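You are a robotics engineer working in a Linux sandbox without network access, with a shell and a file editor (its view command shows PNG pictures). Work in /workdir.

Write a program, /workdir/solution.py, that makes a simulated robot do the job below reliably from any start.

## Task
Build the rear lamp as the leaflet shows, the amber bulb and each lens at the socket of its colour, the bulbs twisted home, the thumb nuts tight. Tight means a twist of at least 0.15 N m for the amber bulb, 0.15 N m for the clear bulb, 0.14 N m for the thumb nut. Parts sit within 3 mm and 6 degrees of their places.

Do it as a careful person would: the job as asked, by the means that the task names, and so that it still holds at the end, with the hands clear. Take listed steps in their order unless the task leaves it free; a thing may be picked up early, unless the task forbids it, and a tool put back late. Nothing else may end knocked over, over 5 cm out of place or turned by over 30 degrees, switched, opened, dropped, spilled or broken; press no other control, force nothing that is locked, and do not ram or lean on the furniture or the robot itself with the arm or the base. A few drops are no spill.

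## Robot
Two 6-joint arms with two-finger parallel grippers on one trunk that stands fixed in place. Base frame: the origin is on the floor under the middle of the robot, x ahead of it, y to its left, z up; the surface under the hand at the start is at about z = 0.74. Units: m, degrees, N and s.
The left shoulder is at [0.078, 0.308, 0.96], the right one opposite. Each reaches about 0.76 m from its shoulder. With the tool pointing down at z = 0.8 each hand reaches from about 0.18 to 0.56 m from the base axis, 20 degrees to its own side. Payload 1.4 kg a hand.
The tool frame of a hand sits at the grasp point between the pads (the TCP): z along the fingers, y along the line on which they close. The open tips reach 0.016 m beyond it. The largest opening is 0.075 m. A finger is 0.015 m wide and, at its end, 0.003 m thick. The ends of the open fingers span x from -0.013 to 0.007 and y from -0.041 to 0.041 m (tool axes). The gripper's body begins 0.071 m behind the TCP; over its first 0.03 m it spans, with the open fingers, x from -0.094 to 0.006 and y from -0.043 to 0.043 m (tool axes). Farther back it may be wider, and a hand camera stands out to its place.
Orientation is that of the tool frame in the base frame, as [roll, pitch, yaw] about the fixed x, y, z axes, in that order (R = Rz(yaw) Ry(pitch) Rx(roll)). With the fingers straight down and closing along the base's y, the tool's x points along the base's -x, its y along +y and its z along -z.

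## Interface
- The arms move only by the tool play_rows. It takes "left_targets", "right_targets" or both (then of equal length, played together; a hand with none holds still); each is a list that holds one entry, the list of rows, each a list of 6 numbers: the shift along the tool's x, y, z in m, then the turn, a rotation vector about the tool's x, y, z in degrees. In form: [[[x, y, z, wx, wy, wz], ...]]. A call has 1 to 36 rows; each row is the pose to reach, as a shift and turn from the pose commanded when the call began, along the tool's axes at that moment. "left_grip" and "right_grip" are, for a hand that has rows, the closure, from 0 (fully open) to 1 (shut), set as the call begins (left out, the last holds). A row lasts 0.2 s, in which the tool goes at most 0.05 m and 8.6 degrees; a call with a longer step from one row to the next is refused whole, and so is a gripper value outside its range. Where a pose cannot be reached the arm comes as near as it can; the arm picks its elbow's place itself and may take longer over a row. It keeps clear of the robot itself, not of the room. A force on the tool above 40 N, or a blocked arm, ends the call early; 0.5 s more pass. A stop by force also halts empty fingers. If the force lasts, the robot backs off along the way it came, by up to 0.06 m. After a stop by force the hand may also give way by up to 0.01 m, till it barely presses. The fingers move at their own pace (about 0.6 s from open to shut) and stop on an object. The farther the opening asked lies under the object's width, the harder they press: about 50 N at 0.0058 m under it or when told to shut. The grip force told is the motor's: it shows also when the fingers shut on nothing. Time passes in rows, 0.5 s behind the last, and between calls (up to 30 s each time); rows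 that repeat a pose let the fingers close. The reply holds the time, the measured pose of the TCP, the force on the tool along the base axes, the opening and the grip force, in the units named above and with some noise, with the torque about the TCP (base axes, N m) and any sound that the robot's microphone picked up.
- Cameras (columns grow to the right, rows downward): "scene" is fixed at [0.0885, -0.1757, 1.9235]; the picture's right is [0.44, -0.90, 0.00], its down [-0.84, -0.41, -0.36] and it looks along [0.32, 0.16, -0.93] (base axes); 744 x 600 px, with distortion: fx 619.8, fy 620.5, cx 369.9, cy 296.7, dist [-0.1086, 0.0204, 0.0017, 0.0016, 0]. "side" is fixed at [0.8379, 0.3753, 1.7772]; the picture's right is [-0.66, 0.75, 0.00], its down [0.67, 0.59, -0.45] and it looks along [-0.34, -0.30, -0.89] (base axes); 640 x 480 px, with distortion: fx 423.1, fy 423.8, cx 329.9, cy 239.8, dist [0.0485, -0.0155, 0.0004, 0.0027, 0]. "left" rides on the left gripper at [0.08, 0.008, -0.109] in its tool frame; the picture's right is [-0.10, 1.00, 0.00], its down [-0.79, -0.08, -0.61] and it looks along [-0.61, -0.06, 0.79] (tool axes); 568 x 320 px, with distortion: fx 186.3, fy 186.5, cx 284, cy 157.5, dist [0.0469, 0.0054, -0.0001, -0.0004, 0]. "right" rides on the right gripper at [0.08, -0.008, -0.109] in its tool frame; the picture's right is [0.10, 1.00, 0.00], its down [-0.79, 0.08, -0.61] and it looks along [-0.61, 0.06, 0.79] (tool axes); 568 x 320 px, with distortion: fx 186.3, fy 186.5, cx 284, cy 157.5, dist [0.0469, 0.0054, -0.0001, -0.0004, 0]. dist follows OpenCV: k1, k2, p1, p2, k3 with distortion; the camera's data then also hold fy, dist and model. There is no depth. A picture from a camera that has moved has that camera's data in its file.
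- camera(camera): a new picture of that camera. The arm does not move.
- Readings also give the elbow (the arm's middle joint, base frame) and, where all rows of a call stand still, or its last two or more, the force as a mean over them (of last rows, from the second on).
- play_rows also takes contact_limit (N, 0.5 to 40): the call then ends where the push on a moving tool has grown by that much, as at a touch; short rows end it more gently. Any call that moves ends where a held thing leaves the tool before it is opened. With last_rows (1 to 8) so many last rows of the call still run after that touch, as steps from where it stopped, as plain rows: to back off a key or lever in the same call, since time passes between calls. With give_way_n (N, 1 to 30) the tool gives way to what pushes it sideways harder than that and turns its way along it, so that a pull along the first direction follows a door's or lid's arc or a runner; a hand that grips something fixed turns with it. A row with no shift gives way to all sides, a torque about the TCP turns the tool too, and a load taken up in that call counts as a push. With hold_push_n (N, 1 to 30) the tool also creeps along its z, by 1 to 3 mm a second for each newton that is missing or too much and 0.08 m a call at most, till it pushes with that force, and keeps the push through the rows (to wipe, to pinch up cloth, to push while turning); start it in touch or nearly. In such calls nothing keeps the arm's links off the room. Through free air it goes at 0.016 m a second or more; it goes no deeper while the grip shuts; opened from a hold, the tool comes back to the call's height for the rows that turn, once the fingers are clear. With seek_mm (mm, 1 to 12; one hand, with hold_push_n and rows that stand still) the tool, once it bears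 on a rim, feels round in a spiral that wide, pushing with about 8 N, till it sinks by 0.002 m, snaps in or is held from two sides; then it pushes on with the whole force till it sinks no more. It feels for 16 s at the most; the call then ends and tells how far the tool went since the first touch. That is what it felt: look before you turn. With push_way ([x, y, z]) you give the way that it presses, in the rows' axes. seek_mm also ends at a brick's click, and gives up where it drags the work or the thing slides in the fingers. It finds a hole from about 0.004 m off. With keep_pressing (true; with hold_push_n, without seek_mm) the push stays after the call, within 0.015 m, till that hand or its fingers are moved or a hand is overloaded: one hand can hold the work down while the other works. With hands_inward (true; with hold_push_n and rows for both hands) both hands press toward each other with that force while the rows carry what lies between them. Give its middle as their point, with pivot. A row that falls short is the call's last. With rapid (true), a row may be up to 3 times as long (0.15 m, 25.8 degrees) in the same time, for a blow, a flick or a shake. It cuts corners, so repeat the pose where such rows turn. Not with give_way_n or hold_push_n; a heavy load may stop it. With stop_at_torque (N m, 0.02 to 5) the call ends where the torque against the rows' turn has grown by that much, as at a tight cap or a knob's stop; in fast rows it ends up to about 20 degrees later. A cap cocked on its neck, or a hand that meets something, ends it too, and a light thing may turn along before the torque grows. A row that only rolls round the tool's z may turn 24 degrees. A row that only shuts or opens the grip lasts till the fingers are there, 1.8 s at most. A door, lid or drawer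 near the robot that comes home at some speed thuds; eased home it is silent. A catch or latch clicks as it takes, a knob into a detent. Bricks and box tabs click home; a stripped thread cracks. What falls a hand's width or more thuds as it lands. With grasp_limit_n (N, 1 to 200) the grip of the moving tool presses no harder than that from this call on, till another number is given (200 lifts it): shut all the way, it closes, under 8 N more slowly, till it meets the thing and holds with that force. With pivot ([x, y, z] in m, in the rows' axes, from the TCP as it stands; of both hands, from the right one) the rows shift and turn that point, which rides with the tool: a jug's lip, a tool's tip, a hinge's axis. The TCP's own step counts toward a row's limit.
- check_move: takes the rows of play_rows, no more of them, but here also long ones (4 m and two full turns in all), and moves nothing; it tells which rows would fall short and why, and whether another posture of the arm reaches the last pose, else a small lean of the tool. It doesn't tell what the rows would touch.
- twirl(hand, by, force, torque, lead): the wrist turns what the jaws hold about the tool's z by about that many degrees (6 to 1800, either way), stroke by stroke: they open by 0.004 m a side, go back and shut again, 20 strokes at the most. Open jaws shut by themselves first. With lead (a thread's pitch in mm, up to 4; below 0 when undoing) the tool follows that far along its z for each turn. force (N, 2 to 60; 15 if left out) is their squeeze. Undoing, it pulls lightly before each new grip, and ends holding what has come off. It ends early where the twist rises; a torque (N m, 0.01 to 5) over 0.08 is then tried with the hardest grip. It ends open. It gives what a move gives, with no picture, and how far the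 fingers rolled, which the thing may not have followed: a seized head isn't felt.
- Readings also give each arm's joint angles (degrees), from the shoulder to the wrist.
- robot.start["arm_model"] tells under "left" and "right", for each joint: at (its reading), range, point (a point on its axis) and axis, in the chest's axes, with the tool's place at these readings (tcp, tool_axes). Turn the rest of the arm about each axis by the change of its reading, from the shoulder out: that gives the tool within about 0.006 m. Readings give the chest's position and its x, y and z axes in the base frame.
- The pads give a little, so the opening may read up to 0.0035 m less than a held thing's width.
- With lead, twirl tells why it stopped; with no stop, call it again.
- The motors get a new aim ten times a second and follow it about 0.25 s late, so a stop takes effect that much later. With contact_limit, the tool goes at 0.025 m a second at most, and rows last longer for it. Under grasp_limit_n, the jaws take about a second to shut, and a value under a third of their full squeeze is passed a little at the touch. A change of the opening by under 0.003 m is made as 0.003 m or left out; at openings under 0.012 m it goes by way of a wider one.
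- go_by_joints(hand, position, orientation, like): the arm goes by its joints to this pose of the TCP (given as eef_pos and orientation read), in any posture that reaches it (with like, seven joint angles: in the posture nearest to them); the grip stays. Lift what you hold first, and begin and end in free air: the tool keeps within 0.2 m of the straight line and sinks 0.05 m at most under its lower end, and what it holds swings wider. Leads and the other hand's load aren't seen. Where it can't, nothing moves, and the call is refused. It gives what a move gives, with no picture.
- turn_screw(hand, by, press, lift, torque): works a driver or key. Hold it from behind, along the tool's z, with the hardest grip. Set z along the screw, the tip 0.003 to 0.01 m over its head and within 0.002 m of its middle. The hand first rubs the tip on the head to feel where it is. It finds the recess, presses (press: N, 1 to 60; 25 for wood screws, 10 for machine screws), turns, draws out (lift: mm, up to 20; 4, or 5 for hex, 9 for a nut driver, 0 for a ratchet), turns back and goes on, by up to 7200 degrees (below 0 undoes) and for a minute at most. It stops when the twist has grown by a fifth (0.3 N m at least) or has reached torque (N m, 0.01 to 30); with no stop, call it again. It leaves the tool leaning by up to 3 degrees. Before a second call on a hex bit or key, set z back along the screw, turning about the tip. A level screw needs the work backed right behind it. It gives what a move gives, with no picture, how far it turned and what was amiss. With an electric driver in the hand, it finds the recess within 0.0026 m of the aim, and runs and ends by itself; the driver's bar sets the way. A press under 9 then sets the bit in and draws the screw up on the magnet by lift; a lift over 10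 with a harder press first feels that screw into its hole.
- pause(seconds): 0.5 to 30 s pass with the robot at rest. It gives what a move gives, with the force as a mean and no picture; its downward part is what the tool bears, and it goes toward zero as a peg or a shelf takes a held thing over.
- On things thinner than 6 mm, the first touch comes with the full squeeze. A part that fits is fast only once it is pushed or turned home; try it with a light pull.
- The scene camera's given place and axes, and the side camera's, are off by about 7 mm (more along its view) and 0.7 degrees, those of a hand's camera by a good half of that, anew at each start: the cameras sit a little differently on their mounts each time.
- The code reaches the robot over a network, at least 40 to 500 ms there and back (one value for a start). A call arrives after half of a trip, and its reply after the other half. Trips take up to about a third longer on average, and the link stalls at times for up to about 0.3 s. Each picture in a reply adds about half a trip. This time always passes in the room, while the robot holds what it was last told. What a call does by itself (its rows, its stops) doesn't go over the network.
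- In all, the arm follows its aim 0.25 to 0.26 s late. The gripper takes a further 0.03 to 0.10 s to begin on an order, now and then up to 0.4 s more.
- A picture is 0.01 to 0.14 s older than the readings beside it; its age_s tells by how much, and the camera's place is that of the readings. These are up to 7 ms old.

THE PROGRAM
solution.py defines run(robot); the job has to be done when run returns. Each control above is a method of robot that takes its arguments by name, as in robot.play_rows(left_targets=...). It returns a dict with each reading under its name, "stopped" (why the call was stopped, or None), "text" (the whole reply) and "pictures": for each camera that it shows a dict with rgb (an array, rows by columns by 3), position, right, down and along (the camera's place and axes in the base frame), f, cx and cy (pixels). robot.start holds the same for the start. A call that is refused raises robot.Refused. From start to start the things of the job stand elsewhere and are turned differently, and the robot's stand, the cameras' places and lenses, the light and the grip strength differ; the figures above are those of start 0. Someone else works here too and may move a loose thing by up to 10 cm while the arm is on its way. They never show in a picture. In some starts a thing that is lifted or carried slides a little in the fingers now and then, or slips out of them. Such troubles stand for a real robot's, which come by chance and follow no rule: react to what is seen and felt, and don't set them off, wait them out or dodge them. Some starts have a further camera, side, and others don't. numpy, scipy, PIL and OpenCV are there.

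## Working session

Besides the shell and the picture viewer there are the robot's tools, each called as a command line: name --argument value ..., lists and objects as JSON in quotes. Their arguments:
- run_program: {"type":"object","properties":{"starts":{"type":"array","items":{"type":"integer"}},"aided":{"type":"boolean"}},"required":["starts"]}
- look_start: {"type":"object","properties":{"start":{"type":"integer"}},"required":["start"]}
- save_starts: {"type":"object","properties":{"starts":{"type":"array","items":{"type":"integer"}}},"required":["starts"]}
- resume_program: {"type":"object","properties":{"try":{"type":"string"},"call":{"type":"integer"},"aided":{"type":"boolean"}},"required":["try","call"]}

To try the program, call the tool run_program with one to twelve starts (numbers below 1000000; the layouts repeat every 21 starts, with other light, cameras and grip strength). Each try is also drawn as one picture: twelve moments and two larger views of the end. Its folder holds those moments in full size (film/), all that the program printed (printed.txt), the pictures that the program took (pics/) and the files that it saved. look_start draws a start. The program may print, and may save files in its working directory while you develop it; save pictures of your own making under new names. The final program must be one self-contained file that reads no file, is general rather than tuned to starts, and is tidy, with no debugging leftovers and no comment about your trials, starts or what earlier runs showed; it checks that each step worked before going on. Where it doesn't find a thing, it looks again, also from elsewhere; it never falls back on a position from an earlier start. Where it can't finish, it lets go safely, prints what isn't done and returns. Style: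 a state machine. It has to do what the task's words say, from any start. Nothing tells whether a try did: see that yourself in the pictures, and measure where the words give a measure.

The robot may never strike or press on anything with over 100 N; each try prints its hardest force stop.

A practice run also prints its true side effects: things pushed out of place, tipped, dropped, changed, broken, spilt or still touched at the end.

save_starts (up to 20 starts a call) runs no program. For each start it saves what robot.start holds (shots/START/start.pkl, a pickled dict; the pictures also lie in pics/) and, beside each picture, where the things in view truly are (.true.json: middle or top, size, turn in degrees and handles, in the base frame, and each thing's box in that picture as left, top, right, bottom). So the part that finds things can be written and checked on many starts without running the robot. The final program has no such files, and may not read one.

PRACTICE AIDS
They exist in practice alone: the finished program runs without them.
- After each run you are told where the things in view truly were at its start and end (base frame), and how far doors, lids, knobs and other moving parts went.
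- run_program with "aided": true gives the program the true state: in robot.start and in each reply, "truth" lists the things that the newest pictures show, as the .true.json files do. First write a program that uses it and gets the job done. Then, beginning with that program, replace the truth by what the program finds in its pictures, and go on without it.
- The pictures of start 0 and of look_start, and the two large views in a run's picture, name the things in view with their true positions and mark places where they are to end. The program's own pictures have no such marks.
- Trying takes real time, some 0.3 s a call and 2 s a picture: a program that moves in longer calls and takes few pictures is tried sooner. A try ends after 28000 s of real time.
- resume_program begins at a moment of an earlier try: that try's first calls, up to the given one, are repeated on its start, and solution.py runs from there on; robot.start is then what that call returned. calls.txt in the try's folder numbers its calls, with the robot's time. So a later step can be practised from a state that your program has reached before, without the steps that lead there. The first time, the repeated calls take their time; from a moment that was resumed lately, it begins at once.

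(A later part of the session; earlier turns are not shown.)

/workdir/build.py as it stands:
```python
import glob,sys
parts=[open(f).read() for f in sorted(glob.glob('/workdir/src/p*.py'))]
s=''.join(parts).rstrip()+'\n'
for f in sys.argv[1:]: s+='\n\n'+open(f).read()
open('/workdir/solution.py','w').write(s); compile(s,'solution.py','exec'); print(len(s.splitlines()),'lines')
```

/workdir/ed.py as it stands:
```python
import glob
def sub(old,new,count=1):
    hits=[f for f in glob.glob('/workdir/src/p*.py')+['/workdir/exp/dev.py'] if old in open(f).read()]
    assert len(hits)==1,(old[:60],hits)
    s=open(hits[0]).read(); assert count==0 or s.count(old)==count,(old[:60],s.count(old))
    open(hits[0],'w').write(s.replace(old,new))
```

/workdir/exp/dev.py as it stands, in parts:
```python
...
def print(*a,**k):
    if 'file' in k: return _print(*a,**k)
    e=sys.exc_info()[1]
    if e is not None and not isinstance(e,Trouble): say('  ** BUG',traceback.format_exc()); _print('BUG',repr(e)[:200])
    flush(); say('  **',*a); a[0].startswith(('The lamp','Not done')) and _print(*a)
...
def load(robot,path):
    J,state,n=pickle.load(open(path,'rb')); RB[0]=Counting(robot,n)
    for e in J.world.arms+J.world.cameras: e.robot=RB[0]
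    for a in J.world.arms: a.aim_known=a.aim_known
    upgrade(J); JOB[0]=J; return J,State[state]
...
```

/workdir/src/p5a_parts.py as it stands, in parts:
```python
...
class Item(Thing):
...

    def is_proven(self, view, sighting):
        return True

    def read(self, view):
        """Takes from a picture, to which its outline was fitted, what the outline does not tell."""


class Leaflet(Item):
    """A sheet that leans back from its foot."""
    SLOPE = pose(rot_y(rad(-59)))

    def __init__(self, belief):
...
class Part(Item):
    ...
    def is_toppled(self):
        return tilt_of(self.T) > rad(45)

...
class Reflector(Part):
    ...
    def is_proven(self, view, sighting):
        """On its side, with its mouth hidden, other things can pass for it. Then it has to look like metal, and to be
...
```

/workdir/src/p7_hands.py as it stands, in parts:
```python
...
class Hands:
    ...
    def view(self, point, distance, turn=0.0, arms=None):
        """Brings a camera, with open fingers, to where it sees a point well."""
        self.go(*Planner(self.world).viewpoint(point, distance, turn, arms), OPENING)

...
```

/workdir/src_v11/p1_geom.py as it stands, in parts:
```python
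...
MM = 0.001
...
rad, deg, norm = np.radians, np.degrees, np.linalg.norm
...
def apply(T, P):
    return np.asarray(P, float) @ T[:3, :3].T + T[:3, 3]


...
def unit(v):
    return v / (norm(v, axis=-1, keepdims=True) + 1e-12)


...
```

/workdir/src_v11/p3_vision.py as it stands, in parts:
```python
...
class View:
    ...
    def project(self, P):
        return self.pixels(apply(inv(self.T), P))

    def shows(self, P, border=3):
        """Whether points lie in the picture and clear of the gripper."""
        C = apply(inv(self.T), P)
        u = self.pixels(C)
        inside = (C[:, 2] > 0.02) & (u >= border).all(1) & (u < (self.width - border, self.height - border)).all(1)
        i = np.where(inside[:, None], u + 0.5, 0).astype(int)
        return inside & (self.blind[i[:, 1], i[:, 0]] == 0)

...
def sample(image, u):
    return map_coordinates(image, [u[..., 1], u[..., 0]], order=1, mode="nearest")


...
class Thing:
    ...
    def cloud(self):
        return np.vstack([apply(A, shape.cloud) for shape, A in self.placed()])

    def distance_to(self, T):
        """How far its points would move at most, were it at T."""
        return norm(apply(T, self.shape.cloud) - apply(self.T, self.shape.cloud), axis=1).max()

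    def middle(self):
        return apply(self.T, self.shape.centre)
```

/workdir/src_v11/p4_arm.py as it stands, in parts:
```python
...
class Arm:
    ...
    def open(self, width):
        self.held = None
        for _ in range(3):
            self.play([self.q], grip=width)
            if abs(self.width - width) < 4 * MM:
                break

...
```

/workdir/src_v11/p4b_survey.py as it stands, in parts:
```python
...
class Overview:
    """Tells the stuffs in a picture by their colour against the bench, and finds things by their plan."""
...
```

```bash
cd /workdir; cat > t51.py <<'EOF'
import pickle,numpy as np
R=pickle.load(open('reg1.pkl','rb')); print(len(R))
def f(o): 
    if not isinstance(o,dict): return '%-44s'%o
    return 'e%5.1f fit%.2f L%3.0f ev%5.1f t%3.0f m%.2f mo%5.2f'%(o['err'],o['fit'],o['length'],o['ev'],o['tilt'],o['metal'],o['mouth'])
good=[0,0]; 
for d,n,tt,(a,b) in R:
    ok=[isinstance(o,dict) and o['err']<12 and abs(o['tilt']-tt)<25 for o in (a,b)]
    good[0]+=ok[0]; good[1]+=ok[1]
    if not all(ok) or tt>20: print(d[5:],n,'tt',tt,'|',f(a),'|',f(b))
print(good)
EOF
python3 t51.py | cut -c1-170; sed -n 236,275p src/p5b_world.py
```

```text
250
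084_start54 220 tt 0 | None                                         | None                                        
084_start54 222 tt 0 | None                                         | None                                        
084_start54 224 tt 0 | None                                         | None                                        
084_start58 64 tt 0 | None                                         | None                                        
084_start65 121 tt 0 | None                                         | e 39.7 fit0.52 L175 ev 16.6 t180 m0.50 mo-0.90
084_start65 123 tt 0 | None                                         | e 68.1 fit0.49 L214 ev 17.2 t180 m0.02 mo-0.94
084_start68 215 tt 61 | None                                         | e  4.7 fit0.75 L113 ev 35.6 t 61 m0.68 mo-0.23
084_start68 217 tt 61 | x                                            | e 12.2 fit0.84 L127 ev 52.1 t 62 m0.76 mo-0.41
084_start99 35 tt 62 | e122.3 fit0.65 L 67 ev 15.6 t 60 m0.47 mo-0.02 | e119.0 fit0.68 L 98 ev 24.6 t 58 m0.27 mo-0.02
084_start99 37 tt 62 | e  4.4 fit0.66 L232 ev 59.0 t 60 m0.82 mo 0.75 | e  4.4 fit0.66 L232 ev 59.0 t 60 m0.82 mo 0.75
084_start99 325 tt 0 | None                                         | None                                        
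084_start99 327 tt 0 | e228.2 fit0.72 L 66 ev 20.2 t 61 m0.54 mo-0.02 | None                                        
084_start99 382 tt 0 | None                                         | None                                        
084_start99 384 tt 0 | e229.9 fit0.72 L 69 ev 16.8 t 67 m0.11 mo 0.01 | e228.0 fit0.62 L113 ev 23.0 t 69 m0.10 mo-0.01
084_start99 394 tt 0 | e230.4 fit0.67 L 64 ev 16.6 t 65 m0.64 mo-0.01 | e229.9 fit0.53 L107 ev 13.3 t 67 m0.53 mo-0.07
084_start99 403 tt 0 | None                                         | None                                        
084_start99 405 tt 0 | e229.7 fit0.66 L 69 ev 14.1 t 65 m0.75 mo-0.02 | e229.6 fit0.56 L101 ev 12.3 t 65 m0.54 mo-0.04
084_start99 412 tt 62 | None                                         | None                                        
084_start99 414 tt 62 | None                                         | e  9.6 fit0.57 L113 ev 17.3 t 65 m0.92 mo-0.21
084_start99 416 tt 62 | None                                         | None                                        
084_start99 425 tt 62 | e180.1 fit0.70 L 88 ev 15.5 t 70 m0.00 mo-0.00 | None                                        
084_start99 440 tt 62 | None                                         | e181.2 fit0.63 L106 ev 17.7 t 68 m0.00 mo-0.05
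084_start99 442 tt 62 | e180.9 fit0.66 L 69 ev 17.2 t 73 m0.00 mo 0.00 | e181.6 fit0.71 L 85 ev 20.7 t 73 m0.00 mo-0.00
084_start99 456 tt 62 | e183.3 fit0.64 L 70 ev 14.5 t 69 m0.00 mo-0.01 | e182.6 fit0.55 L115 ev 15.3 t 68 m0.00 mo 0.01
084_start99 469 tt 62 | None                                         | None                                        
084_start99 471 tt 62 | e181.4 fit0.57 L 68 ev  9.7 t 69 m0.00 mo-0.01 | e183.3 fit0.74 L 90 ev 25.3 t 68 m0.00 mo-0.00
084_start99 484 tt 62 | None                                         | e179.8 fit0.66 L113 ev 28.9 t 64 m0.00 mo-0.01
084_start99 486 tt 62 | None                                         | e183.4 fit0.60 L113 ev 15.1 t 74 m0.00 mo-0.03
084_start99 488 tt 62 | e182.9 fit0.73 L 86 ev 23.2 t 67 m0.00 mo-0.01 | e182.8 fit0.74 L 89 ev 25.6 t 67 m0.00 mo-0.01
084_start99 499 tt 62 | None                                         | e153.8 fit0.53 L124 ev 15.0 t 62 m0.06 mo 0.02
084_start99 501 tt 62 | None                                         | e168.4 fit0.58 L123 ev 17.1 t 65 m0.00 mo-0.07
084_start99 503 tt 0 | None                                         | None                                        
084_start99 505 tt 0 | e225.9 fit0.68 L 67 ev 17.1 t 66 m0.10 mo 0.02 | e229.6 fit0.63 L113 ev 24.0 t 69 m0.11 mo-0.03
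084_start99 515 tt 0 | None                                         | None                                        
084_start99 517 tt 0 | None                                         | None                                        
084_start99 519 tt 0 | e227.1 fit0.74 L 70 ev 23.5 t 63 m0.55 mo 0.01 | e226.0 fit0.65 L114 ev 28.6 t 64 m0.52 mo-0.00
084_start99 529 tt 0 | e228.0 fit0.75 L 68 ev 22.9 t 63 m0.57 mo-0.01 | e228.0 fit0.66 L112 ev 28.1 t 64 m0.56 mo-0.02
084_start99 542 tt 0 | e226.0 fit0.69 L 58 ev 14.4 t 73 m0.28 mo-0.04 | e226.2 fit0.54 L102 ev 12.5 t 73 m0.25 mo-0.05
084_start99 552 tt 0 | e226.0 fit0.65 L 66 ev 15.7 t 72 m0.26 mo-0.03 | None                                        
087_start115 149 tt 0 | None                                         | None                                        
087_start115 153 tt 0 | None                                         | None                                        
087_start120 53 tt 62 | e  5.2 fit0.61 L267 ev 55.7 t 60 m0.61 mo 0.90 | e  5.2 fit0.61 L267 ev 55.7 t 60 m0.61 mo 0.90
087_start120 57 tt 62 | e  7.3 fit0.62 L174 ev 37.9 t 64 m0.72 mo 0.37 | e  7.3 fit0.62 L174 ev 37.9 t 64 m0.72 mo 0.37
087_start124 53 tt 0 | None                                         | None                                        
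087_start124 55 tt 0 | None                                         | None                                        
087_start141 55 tt 62 | e  5.2 fit0.60 L244 ev 49.0 t 61 m0.73 mo 0.86 | e  5.2 fit0.60 L244 ev 49.0 t 61 m0.73 mo 0.86
092_start236 264 tt 61 | None                                         | e 17.9 fit0.67 L124 ev 31.8 t 64 m0.79 mo-0.25
092_start236 266 tt 61 | None                                         | e 19.1 fit0.64 L143 ev 31.3 t 63 m0.76 mo-0.37
092_start236 268 tt 61 | e 18.9 fit0.63 L 88 ev 15.4 t 63 m0.79 mo 0.04 | e 10.9 fit0.61 L112 ev 18.3 t 65 m0.60 mo-0.03
092_start236 277 tt 61 | None                                         | e212.4 fit0.61 L122 ev 22.1 t 68 m0.20 mo-0.02
092_start236 279 tt 61 | None                                         | None                                        
092_start236 281 tt 61 | None                                         | e198.4 fit0.56 L138 ev 14.2 t 67 m0.32 mo-0.01
092_start236 309 tt 61 | None                                         | None                                        
092_start236 311 tt 61 | None                                         | None                                        
092_start236 313 tt 61 | None                                         | None                                        
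092_start236 348 tt 61 | None                                         | e 11.8 fit0.51 L150 ev 14.4 t 65 m0.70 mo-0.38
092_start236 350 tt 61 | None                                         | e  8.0 fit0.74 L138 ev 44.9 t 59 m0.70 mo-0.27
092_start236 352 tt 61 | x                                            | e 30.8 fit0.64 L112 ev 24.6 t 61 m0.62 mo-0.06
092_start236 354 tt 61 | None                                         | e  8.1 fit0.64 L137 ev 30.6 t 63 m0.78 mo-0.39
092_start236 356 tt 61 | None                                         | e  7.9 fit0.79 L137 ev 51.3 t 58 m0.72 mo-0.29
092_start236 358 tt 61 | e  6.2 fit0.59 L 77 ev 12.5 t 61 m0.57 mo-0.09 | e 17.4 fit0.66 L120 ev 27.2 t 58 m0.70 mo-0.01
092_start236 367 tt 61 | None                                         | e211.7 fit0.55 L123 ev 16.2 t 68 m0.21 mo-0.03
092_start236 369 tt 61 | None                                         | None                                        
092_start236 371 tt 61 | None                                         | None                                        
092_start236 383 tt 61 | None                                         | e  7.7 fit0.74 L118 ev 35.0 t 58 m0.72 mo-0.19
092_start236 385 tt 61 | None                                         | e 18.1 fit0.68 L107 ev 23.4 t 55 m0.81 mo-0.13
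092_start236 387 tt 61 | x                                            | e 35.2 fit0.67 L108 ev 23.4 t 62 m0.79 mo 0.01
092_start236 422 tt 61 | None                                         | e  7.0 fit0.66 L138 ev 33.4 t 58 m0.75 mo-0.28
092_start236 424 tt 61 | None                                         | e  8.2 fit0.75 L139 ev 46.8 t 59 m0.70 mo-0.27
092_start236 426 tt 61 | None                                         | e 22.2 fit0.87 L120 ev 54.6 t 59 m0.57 mo-0.02
092_start236 428 tt 61 | None                                         | e  9.2 fit0.66 L138 ev 34.2 t 63 m0.77 mo-0.39
092_start236 430 tt 61 | None                                         | e  8.1 fit0.72 L140 ev 39.7 t 60 m0.71 mo-0.30
092_start236 432 tt 61 | e  7.0 fit0.55 L 77 ev 10.0 t 62 m0.59 mo-0.08 | e  7.8 fit0.79 L122 ev 45.5 t 62 m0.58 mo-0.09
092_start236 441 tt 61 | None                                         | e213.1 fit0.57 L121 ev 17.6 t 67 m0.19 mo-0.02
092_start236 443 tt 61 | None                                         | None                                        
092_start236 445 tt 61 | None                                         | None                                        
092_start236 457 tt 61 | None                                         | e  8.8 fit0.68 L118 ev 25.4 t 59 m0.74 mo-0.20
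092_start236 459 tt 61 | None                                         | e 10.1 fit0.69 L132 ev 35.5 t 62 m0.75 mo-0.42
092_start236 461 tt 61 | x                                            | None                                        
092_start245 223 tt 0 | e369.3 fit0.67 L 70 ev 16.3 t 67 m0.00 mo-0.02 | e377.2 fit0.68 L 94 ev 22.2 t 66 m0.05 mo-0.00
092_start245 236 tt 0 | e376.3 fit0.69 L 63 ev 16.0 t 68 m0.00 mo-0.04 | e376.4 fit0.59 L105 ev 17.3 t 68 m0.00 mo-0.04
092_start245 255 tt 0 | e361.3 fit0.56 L 57 ev  7.7 t 72 m0.09 mo-0.04 | e348.3 fit0.60 L116 ev 18.7 t 69 m0.00 mo 0.00
092_start245 271 tt 0 | x                                            | e323.6 fit0.59 L108 ev 16.4 t 62 m0.00 mo 0.01
092_start245 291 tt 0 | e329.4 fit0.63 L 67 ev  8.1 t 70 m0.00 mo 0.00 | e329.4 fit0.63 L 67 ev  8.1 t 70 m0.00 mo 0.00
092_start245 306 tt 0 | e329.4 fit0.73 L 58 ev 18.4 t 71 m0.00 mo-0.06 | e329.4 fit0.66 L105 ev 26.7 t 71 m0.00 mo-0.06
092_start246 51 tt 62 | e  3.7 fit0.61 L237 ev 48.0 t 59 m0.72 mo 0.86 | e  3.7 fit0.61 L237 ev 48.0 t 59 m0.72 mo 0.86
092_start246 111 tt 62 | e  5.1 fit0.57 L224 ev 32.0 t 54 m0.71 mo 0.81 | e  5.1 fit0.57 L224 ev 32.0 t 54 m0.71 mo 0.81
092_start246 123 tt 62 | None                                         | None                                        
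092_start246 125 tt 62 | e  5.4 fit0.60 L208 ev 36.7 t 60 m0.82 mo 0.73 | e  5.4 fit0.60 L208 ev 36.7 t 60 m0.82 mo 0.73
092_start246 136 tt 62 | None                                         | e167.2 fit0.62 L115 ev 23.5 t 64 m0.14 mo-0.05
092_start246 138 tt 62 | None                                         | e185.6 fit0.65 L136 ev 21.1 t 72 m0.00 mo-0.01
092_start246 140 tt 62 | e179.7 fit0.76 L 59 ev 16.8 t 67 m0.00 mo-0.05 | e190.6 fit0.62 L111 ev 20.8 t 63 m0.00 mo 0.01
092_start246 149 tt 62 | None                                         | e171.7 fit0.62 L116 ev 24.0 t 67 m0.03 mo-0.10
092_start246 151 tt 62 | None                                         | None                                        
092_start246 153 tt 62 | e162.7 fit0.77 L 90 ev 30.4 t 63 m0.00 mo-0.00 | e162.7 fit0.76 L 89 ev 29.2 t 63 m0.00 mo-0.00
092_start246 167 tt 0 | None                                         | None                                        
092_start246 169 tt 62 | None                                         | None                                        
092_start246 171 tt 62 | e  4.9 fit0.58 L164 ev 28.9 t 61 m0.74 mo 0.39 | e  4.9 fit0.58 L164 ev 28.9 t 61 m0.74 mo 0.39
092_start247 192 tt 0 | None                                         | None                                        
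092_start247 194 tt 0 | None                                         | None                                        
092_start247 196 tt 0 | None                                         | None                                        
093_start267 51 tt 62 | e  9.5 fit0.55 L211 ev 30.3 t 61 m0.80 mo 0.77 | e  9.5 fit0.55 L211 ev 30.3 t 61 m0.80 mo 0.77
093_start278 193 tt 61 | None                                         | e 13.1 fit0.65 L110 ev 20.0 t 56 m0.84 mo-0.16
093_start278 195 tt 61 | None                                         | e  7.5 fit0.82 L127 ev 48.9 t 61 m0.78 mo-0.47
093_start278 197 tt 61 | e 16.0 fit0.68 L 63 ev 14.3 t 63 m0.69 mo-0.09 | e  6.1 fit0.75 L101 ev 31.1 t 64 m0.61 mo-0.07
093_start278 205 tt 61 | None                                         | e 13.1 fit0.65 L150 ev 35.2 t 60 m0.81 mo-0.31
093_start278 207 tt 61 | None                                         | e  9.7 fit0.73 L144 ev 45.0 t 61 m0.73 mo-0.37
093_start278 209 tt 61 | None                                         | e  9.7 fit0.80 L104 ev 38.7 t 59 m0.61 mo-0.09
093_start278 220 tt 61 | None                                         | None                                        
093_start278 222 tt 61 | None                                         | None                                        
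093_start278 224 tt 61 | None                                         | None                                        
093_start278 246 tt 0 | None                                         | None                                        
093_start278 248 tt 0 | None                                         | None                                        
093_start278 250 tt 61 | None                                         | None                                        
093_start278 254 tt 61 | None                                         | e 12.2 fit0.69 L111 ev 28.4 t 57 m0.81 mo-0.16
093_start278 256 tt 61 | None                                         | e  7.3 fit0.85 L128 ev 55.7 t 61 m0.78 mo-0.47
093_start278 258 tt 61 | None                                         | e 18.7 fit0.60 L 96 ev 16.6 t 63 m0.66 mo-0.09
093_start278 282 tt 0 | None                                         | None                                        
093_start278 284 tt 0 | None                                         | None                                        
093_start278 286 tt 0 | None                                         | None                                        
093_start278 323 tt 61 | e 25.2 fit0.62 L142 ev 28.0 t 20 m0.94 mo 0.30 | e 12.2 fit0.58 L139 ev 23.2 t 60 m0.86 mo-0.36
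093_start278 325 tt 61 | None                                         | e  9.2 fit0.81 L141 ev 55.2 t 62 m0.73 mo-0.43
093_start278 327 tt 61 | None                                         | e  9.1 fit0.81 L125 ev 48.6 t 59 m0.63 mo-0.16
093_start278 336 tt 61 | None                                         | None                                        
093_start278 338 tt 61 | None                                         | None                                        
093_start278 340 tt 61 | None                                         | None                                        
093_start278 342 tt 61 | e 12.8 fit0.53 L118 ev 14.4 t 60 m0.81 mo-0.22 | e 12.9 fit0.75 L109 ev 35.0 t 57 m0.84 mo-0.17
093_start278 346 tt 61 | None                                         | e  6.5 fit0.76 L122 ev 41.6 t 59 m0.66 mo-0.16
093_start278 348 tt 61 | None                                         | e  9.9 fit0.64 L129 ev 30.2 t 62 m0.88 mo-0.41
093_start278 350 tt 61 | None                                         | e  6.5 fit0.81 L131 ev 51.5 t 61 m0.75 mo-0.42
093_start278 387 tt 61 | None                                         | e  7.2 fit0.80 L118 ev 45.1 t 60 m0.63 mo-0.15
093_start278 389 tt 61 | e 24.9 fit0.58 L144 ev 22.9 t 20 m0.96 mo 0.30 | e  7.4 fit0.71 L143 ev 43.1 t 62 m0.78 mo-0.40
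093_start278 400 tt 61 | None                                         | e  8.1 fit0.82 L148 ev 58.2 t 61 m0.73 mo-0.42
093_start278 402 tt 61 | None                                         | e  6.6 fit0.76 L115 ev 36.1 t 59 m0.63 mo-0.11
093_start278 404 tt 61 | e 23.7 fit0.62 L149 ev 31.9 t 20 m0.95 mo 0.30 | e 23.7 fit0.62 L149 ev 31.9 t 20 m0.95 mo 0.30
093_start278 419 tt 61 | e 23.7 fit0.61 L151 ev 30.5 t 20 m0.94 mo 0.31 | e 23.7 fit0.61 L151 ev 30.5 t 20 m0.94 mo 0.31
093_start278 434 tt 61 | None                                         | None                                        
093_start278 436 tt 61 | None                                         | e  8.5 fit0.69 L134 ev 34.2 t 59 m0.83 mo-0.38
093_start278 438 tt 61 | None                                         | e  9.4 fit0.74 L135 ev 42.8 t 59 m0.72 mo-0.33
093_start278 447 tt 61 | None                                         | None                                        
093_start278 449 tt 61 | None                                         | e217.9 fit0.58 L117 ev 18.8 t 66 m0.21 mo-0.02
093_start278 451 tt 61 | None                                         | None                                        
093_start278 463 tt 61 | None                                         | None                                        
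093_start278 465 tt 61 | None                                         | None                                        
093_start278 467 tt 61 | None                                         | None                                        
093_start278 469 tt 61 | None                                         | None                                        
093_start278 471 tt 61 | None                                         | e  6.8 fit0.66 L110 ev 23.7 t 62 m0.84 mo-0.31
093_start278 473 tt 61 | None                                         | e  6.6 fit0.76 L126 ev 41.0 t 62 m0.76 mo-0.44
093_start278 495 tt 0 | None                                         | None                                        
093_start278 497 tt 0 | None                                         | None                                        
093_start278 499 tt 0 | None                                         | None                                        
093_start287 224 tt 62 | None                                         | e  3.7 fit0.79 L105 ev 39.4 t 61 m0.88 mo-0.10
093_start287 226 tt 62 | e  4.1 fit0.77 L 89 ev 31.9 t 62 m0.84 mo 0.14 | e  4.1 fit0.77 L 89 ev 31.9 t 62 m0.84 mo 0.14
093_start288 57 tt 62 | e  4.1 fit0.60 L244 ev 45.9 t 59 m0.73 mo 0.86 | e  4.1 fit0.60 L244 ev 45.9 t 59 m0.73 mo 0.86
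093_start288 61 tt 62 | e  4.2 fit0.64 L170 ev 39.6 t 63 m0.79 mo 0.35 | e  4.2 fit0.64 L170 ev 39.6 t 63 m0.79 mo 0.35
[np.int64(109), np.int64(141)]
    def identify(self, arm, view, item):
        """Finds out how a thing lies that is about where it is believed to be."""
        sure = 0.8 if item.status >= Status.KNOWN else 0.9
        stances = item.stances(self) + (item.stances_at_seats(self) if isinstance(item, Part) else [])
        sighting = self.observe(arm, view, item, stances, sure)
        if sighting is None or item.status < Status.KNOWN and not item.is_proven(view, sighting):
            return False
        item.status, view.T = Status.KNOWN, arm.camera(arm.errors)
        item.read(view)
        if isinstance(item, Part):
            self.notice_seated(item)
        return True

    def learn_mount(self, arm):
        """Tells from the outline of the open fingers how the camera sits on the hand."""
        view = arm.picture()
        fingers = Thing(self.belief, "fingers", Fingers())
        fingers.put(arm.T, spread(0.2, 0.4, 0.1, 0.1), arm)
        sighting = locate(view, fingers.pieces(), fingers.T, self.belief.expected(self.apparent(arm, fingers)))
        if sighting.good(0.6, 60):
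            self.take_in(arm, view, fingers, sighting)
        return sighting.good(0.6, 60)
```

```bash
cd /workdir; grep -n "is_proven\|def is_toppled" -A1 src/p*.py exp/dev.py | head -30; cat > e_6.py <<'EOF'
from ed import sub
sub('''    def is_proven(self, view, sighting):
        """On its side, with its mouth hidden, other things can pass for it. Then it has to look like metal, and to be
        seen from two places."""
        eye, body = view.T[:3, 3], 0.8 * self.cloud() + 0.2 * self.middle()
        self.glimpses += ((eye, self.T),)
        if not self.is_toppled() or sighting.length > 110:
            return True
        metal = sample(Overview(view).stuffs["metal"], view.project(body)) @ view.shows(body)
        return (metal > 0.45 * view.shows(body).sum()
                and any(norm(eye - place) > 0.03 and self.distance_to(T) < 0.012 for place, T in self.glimpses))
''','''    def is_proven(self, view):
        """On its side, with its mouth hidden, other things can pass for it. Then it has to look like metal, and to be
        seen from two places, not both square to its axis."""
        eye, body = view.T[:3, 3], 0.8 * self.cloud() + 0.2 * self.middle()
        facing = unit(eye - apply(self.T, (0, 0, 32 * MM))) @ self.T[:3, 2]
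        self.glimpses += ((eye, self.T, abs(facing)),)
        if not self.is_toppled() or facing > 0.3:
            return True
        metal = sample(Overview(view).stuffs["metal"], view.project(body)) @ view.shows(body)
        return metal > 0.45 * view.shows(body).sum() and any(
            norm(eye - place) > 0.03 and self.distance_to(T) < 0.012 and max(abs(facing), slant) > 0.1
            for place, T, slant in self.glimpses)
''')
sub('''    def is_proven(self, view, sighting):
        return True''','''    def is_proven(self, view):
        return True''')
sub('item.is_proven(view, sighting)','item.is_proven(view)')
EOF
python3 e_6.py; grep -n "glimpses" src/p*.py exp/dev.py; awk 'length>120' src/p*.py; python3 build.py exp/dev.py
```

```text
src/p5a_parts.py:70:    def is_proven(self, view, sighting):
src/p5a_parts.py-71-        return True
--
src/p5a_parts.py:195:    def is_toppled(self):
src/p5a_parts.py-196-        return tilt_of(self.T) > rad(45)
--
src/p5a_parts.py:251:    def is_proven(self, view, sighting):
src/p5a_parts.py-252-        """On its side, with its mouth hidden, other things can pass for it. Then it has to look like metal, and to be
--
src/p5b_world.py:241:        if sighting is None or item.status < Status.KNOWN and not item.is_proven(view, sighting):
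src/p5b_world.py-242-            return False
src/p5a_parts.py:246:    glimpses = ()
src/p5a_parts.py:256:        self.glimpses += ((eye, self.T, abs(facing)),)
src/p5a_parts.py:262:            for place, T, slant in self.glimpses)
2958 lines
```

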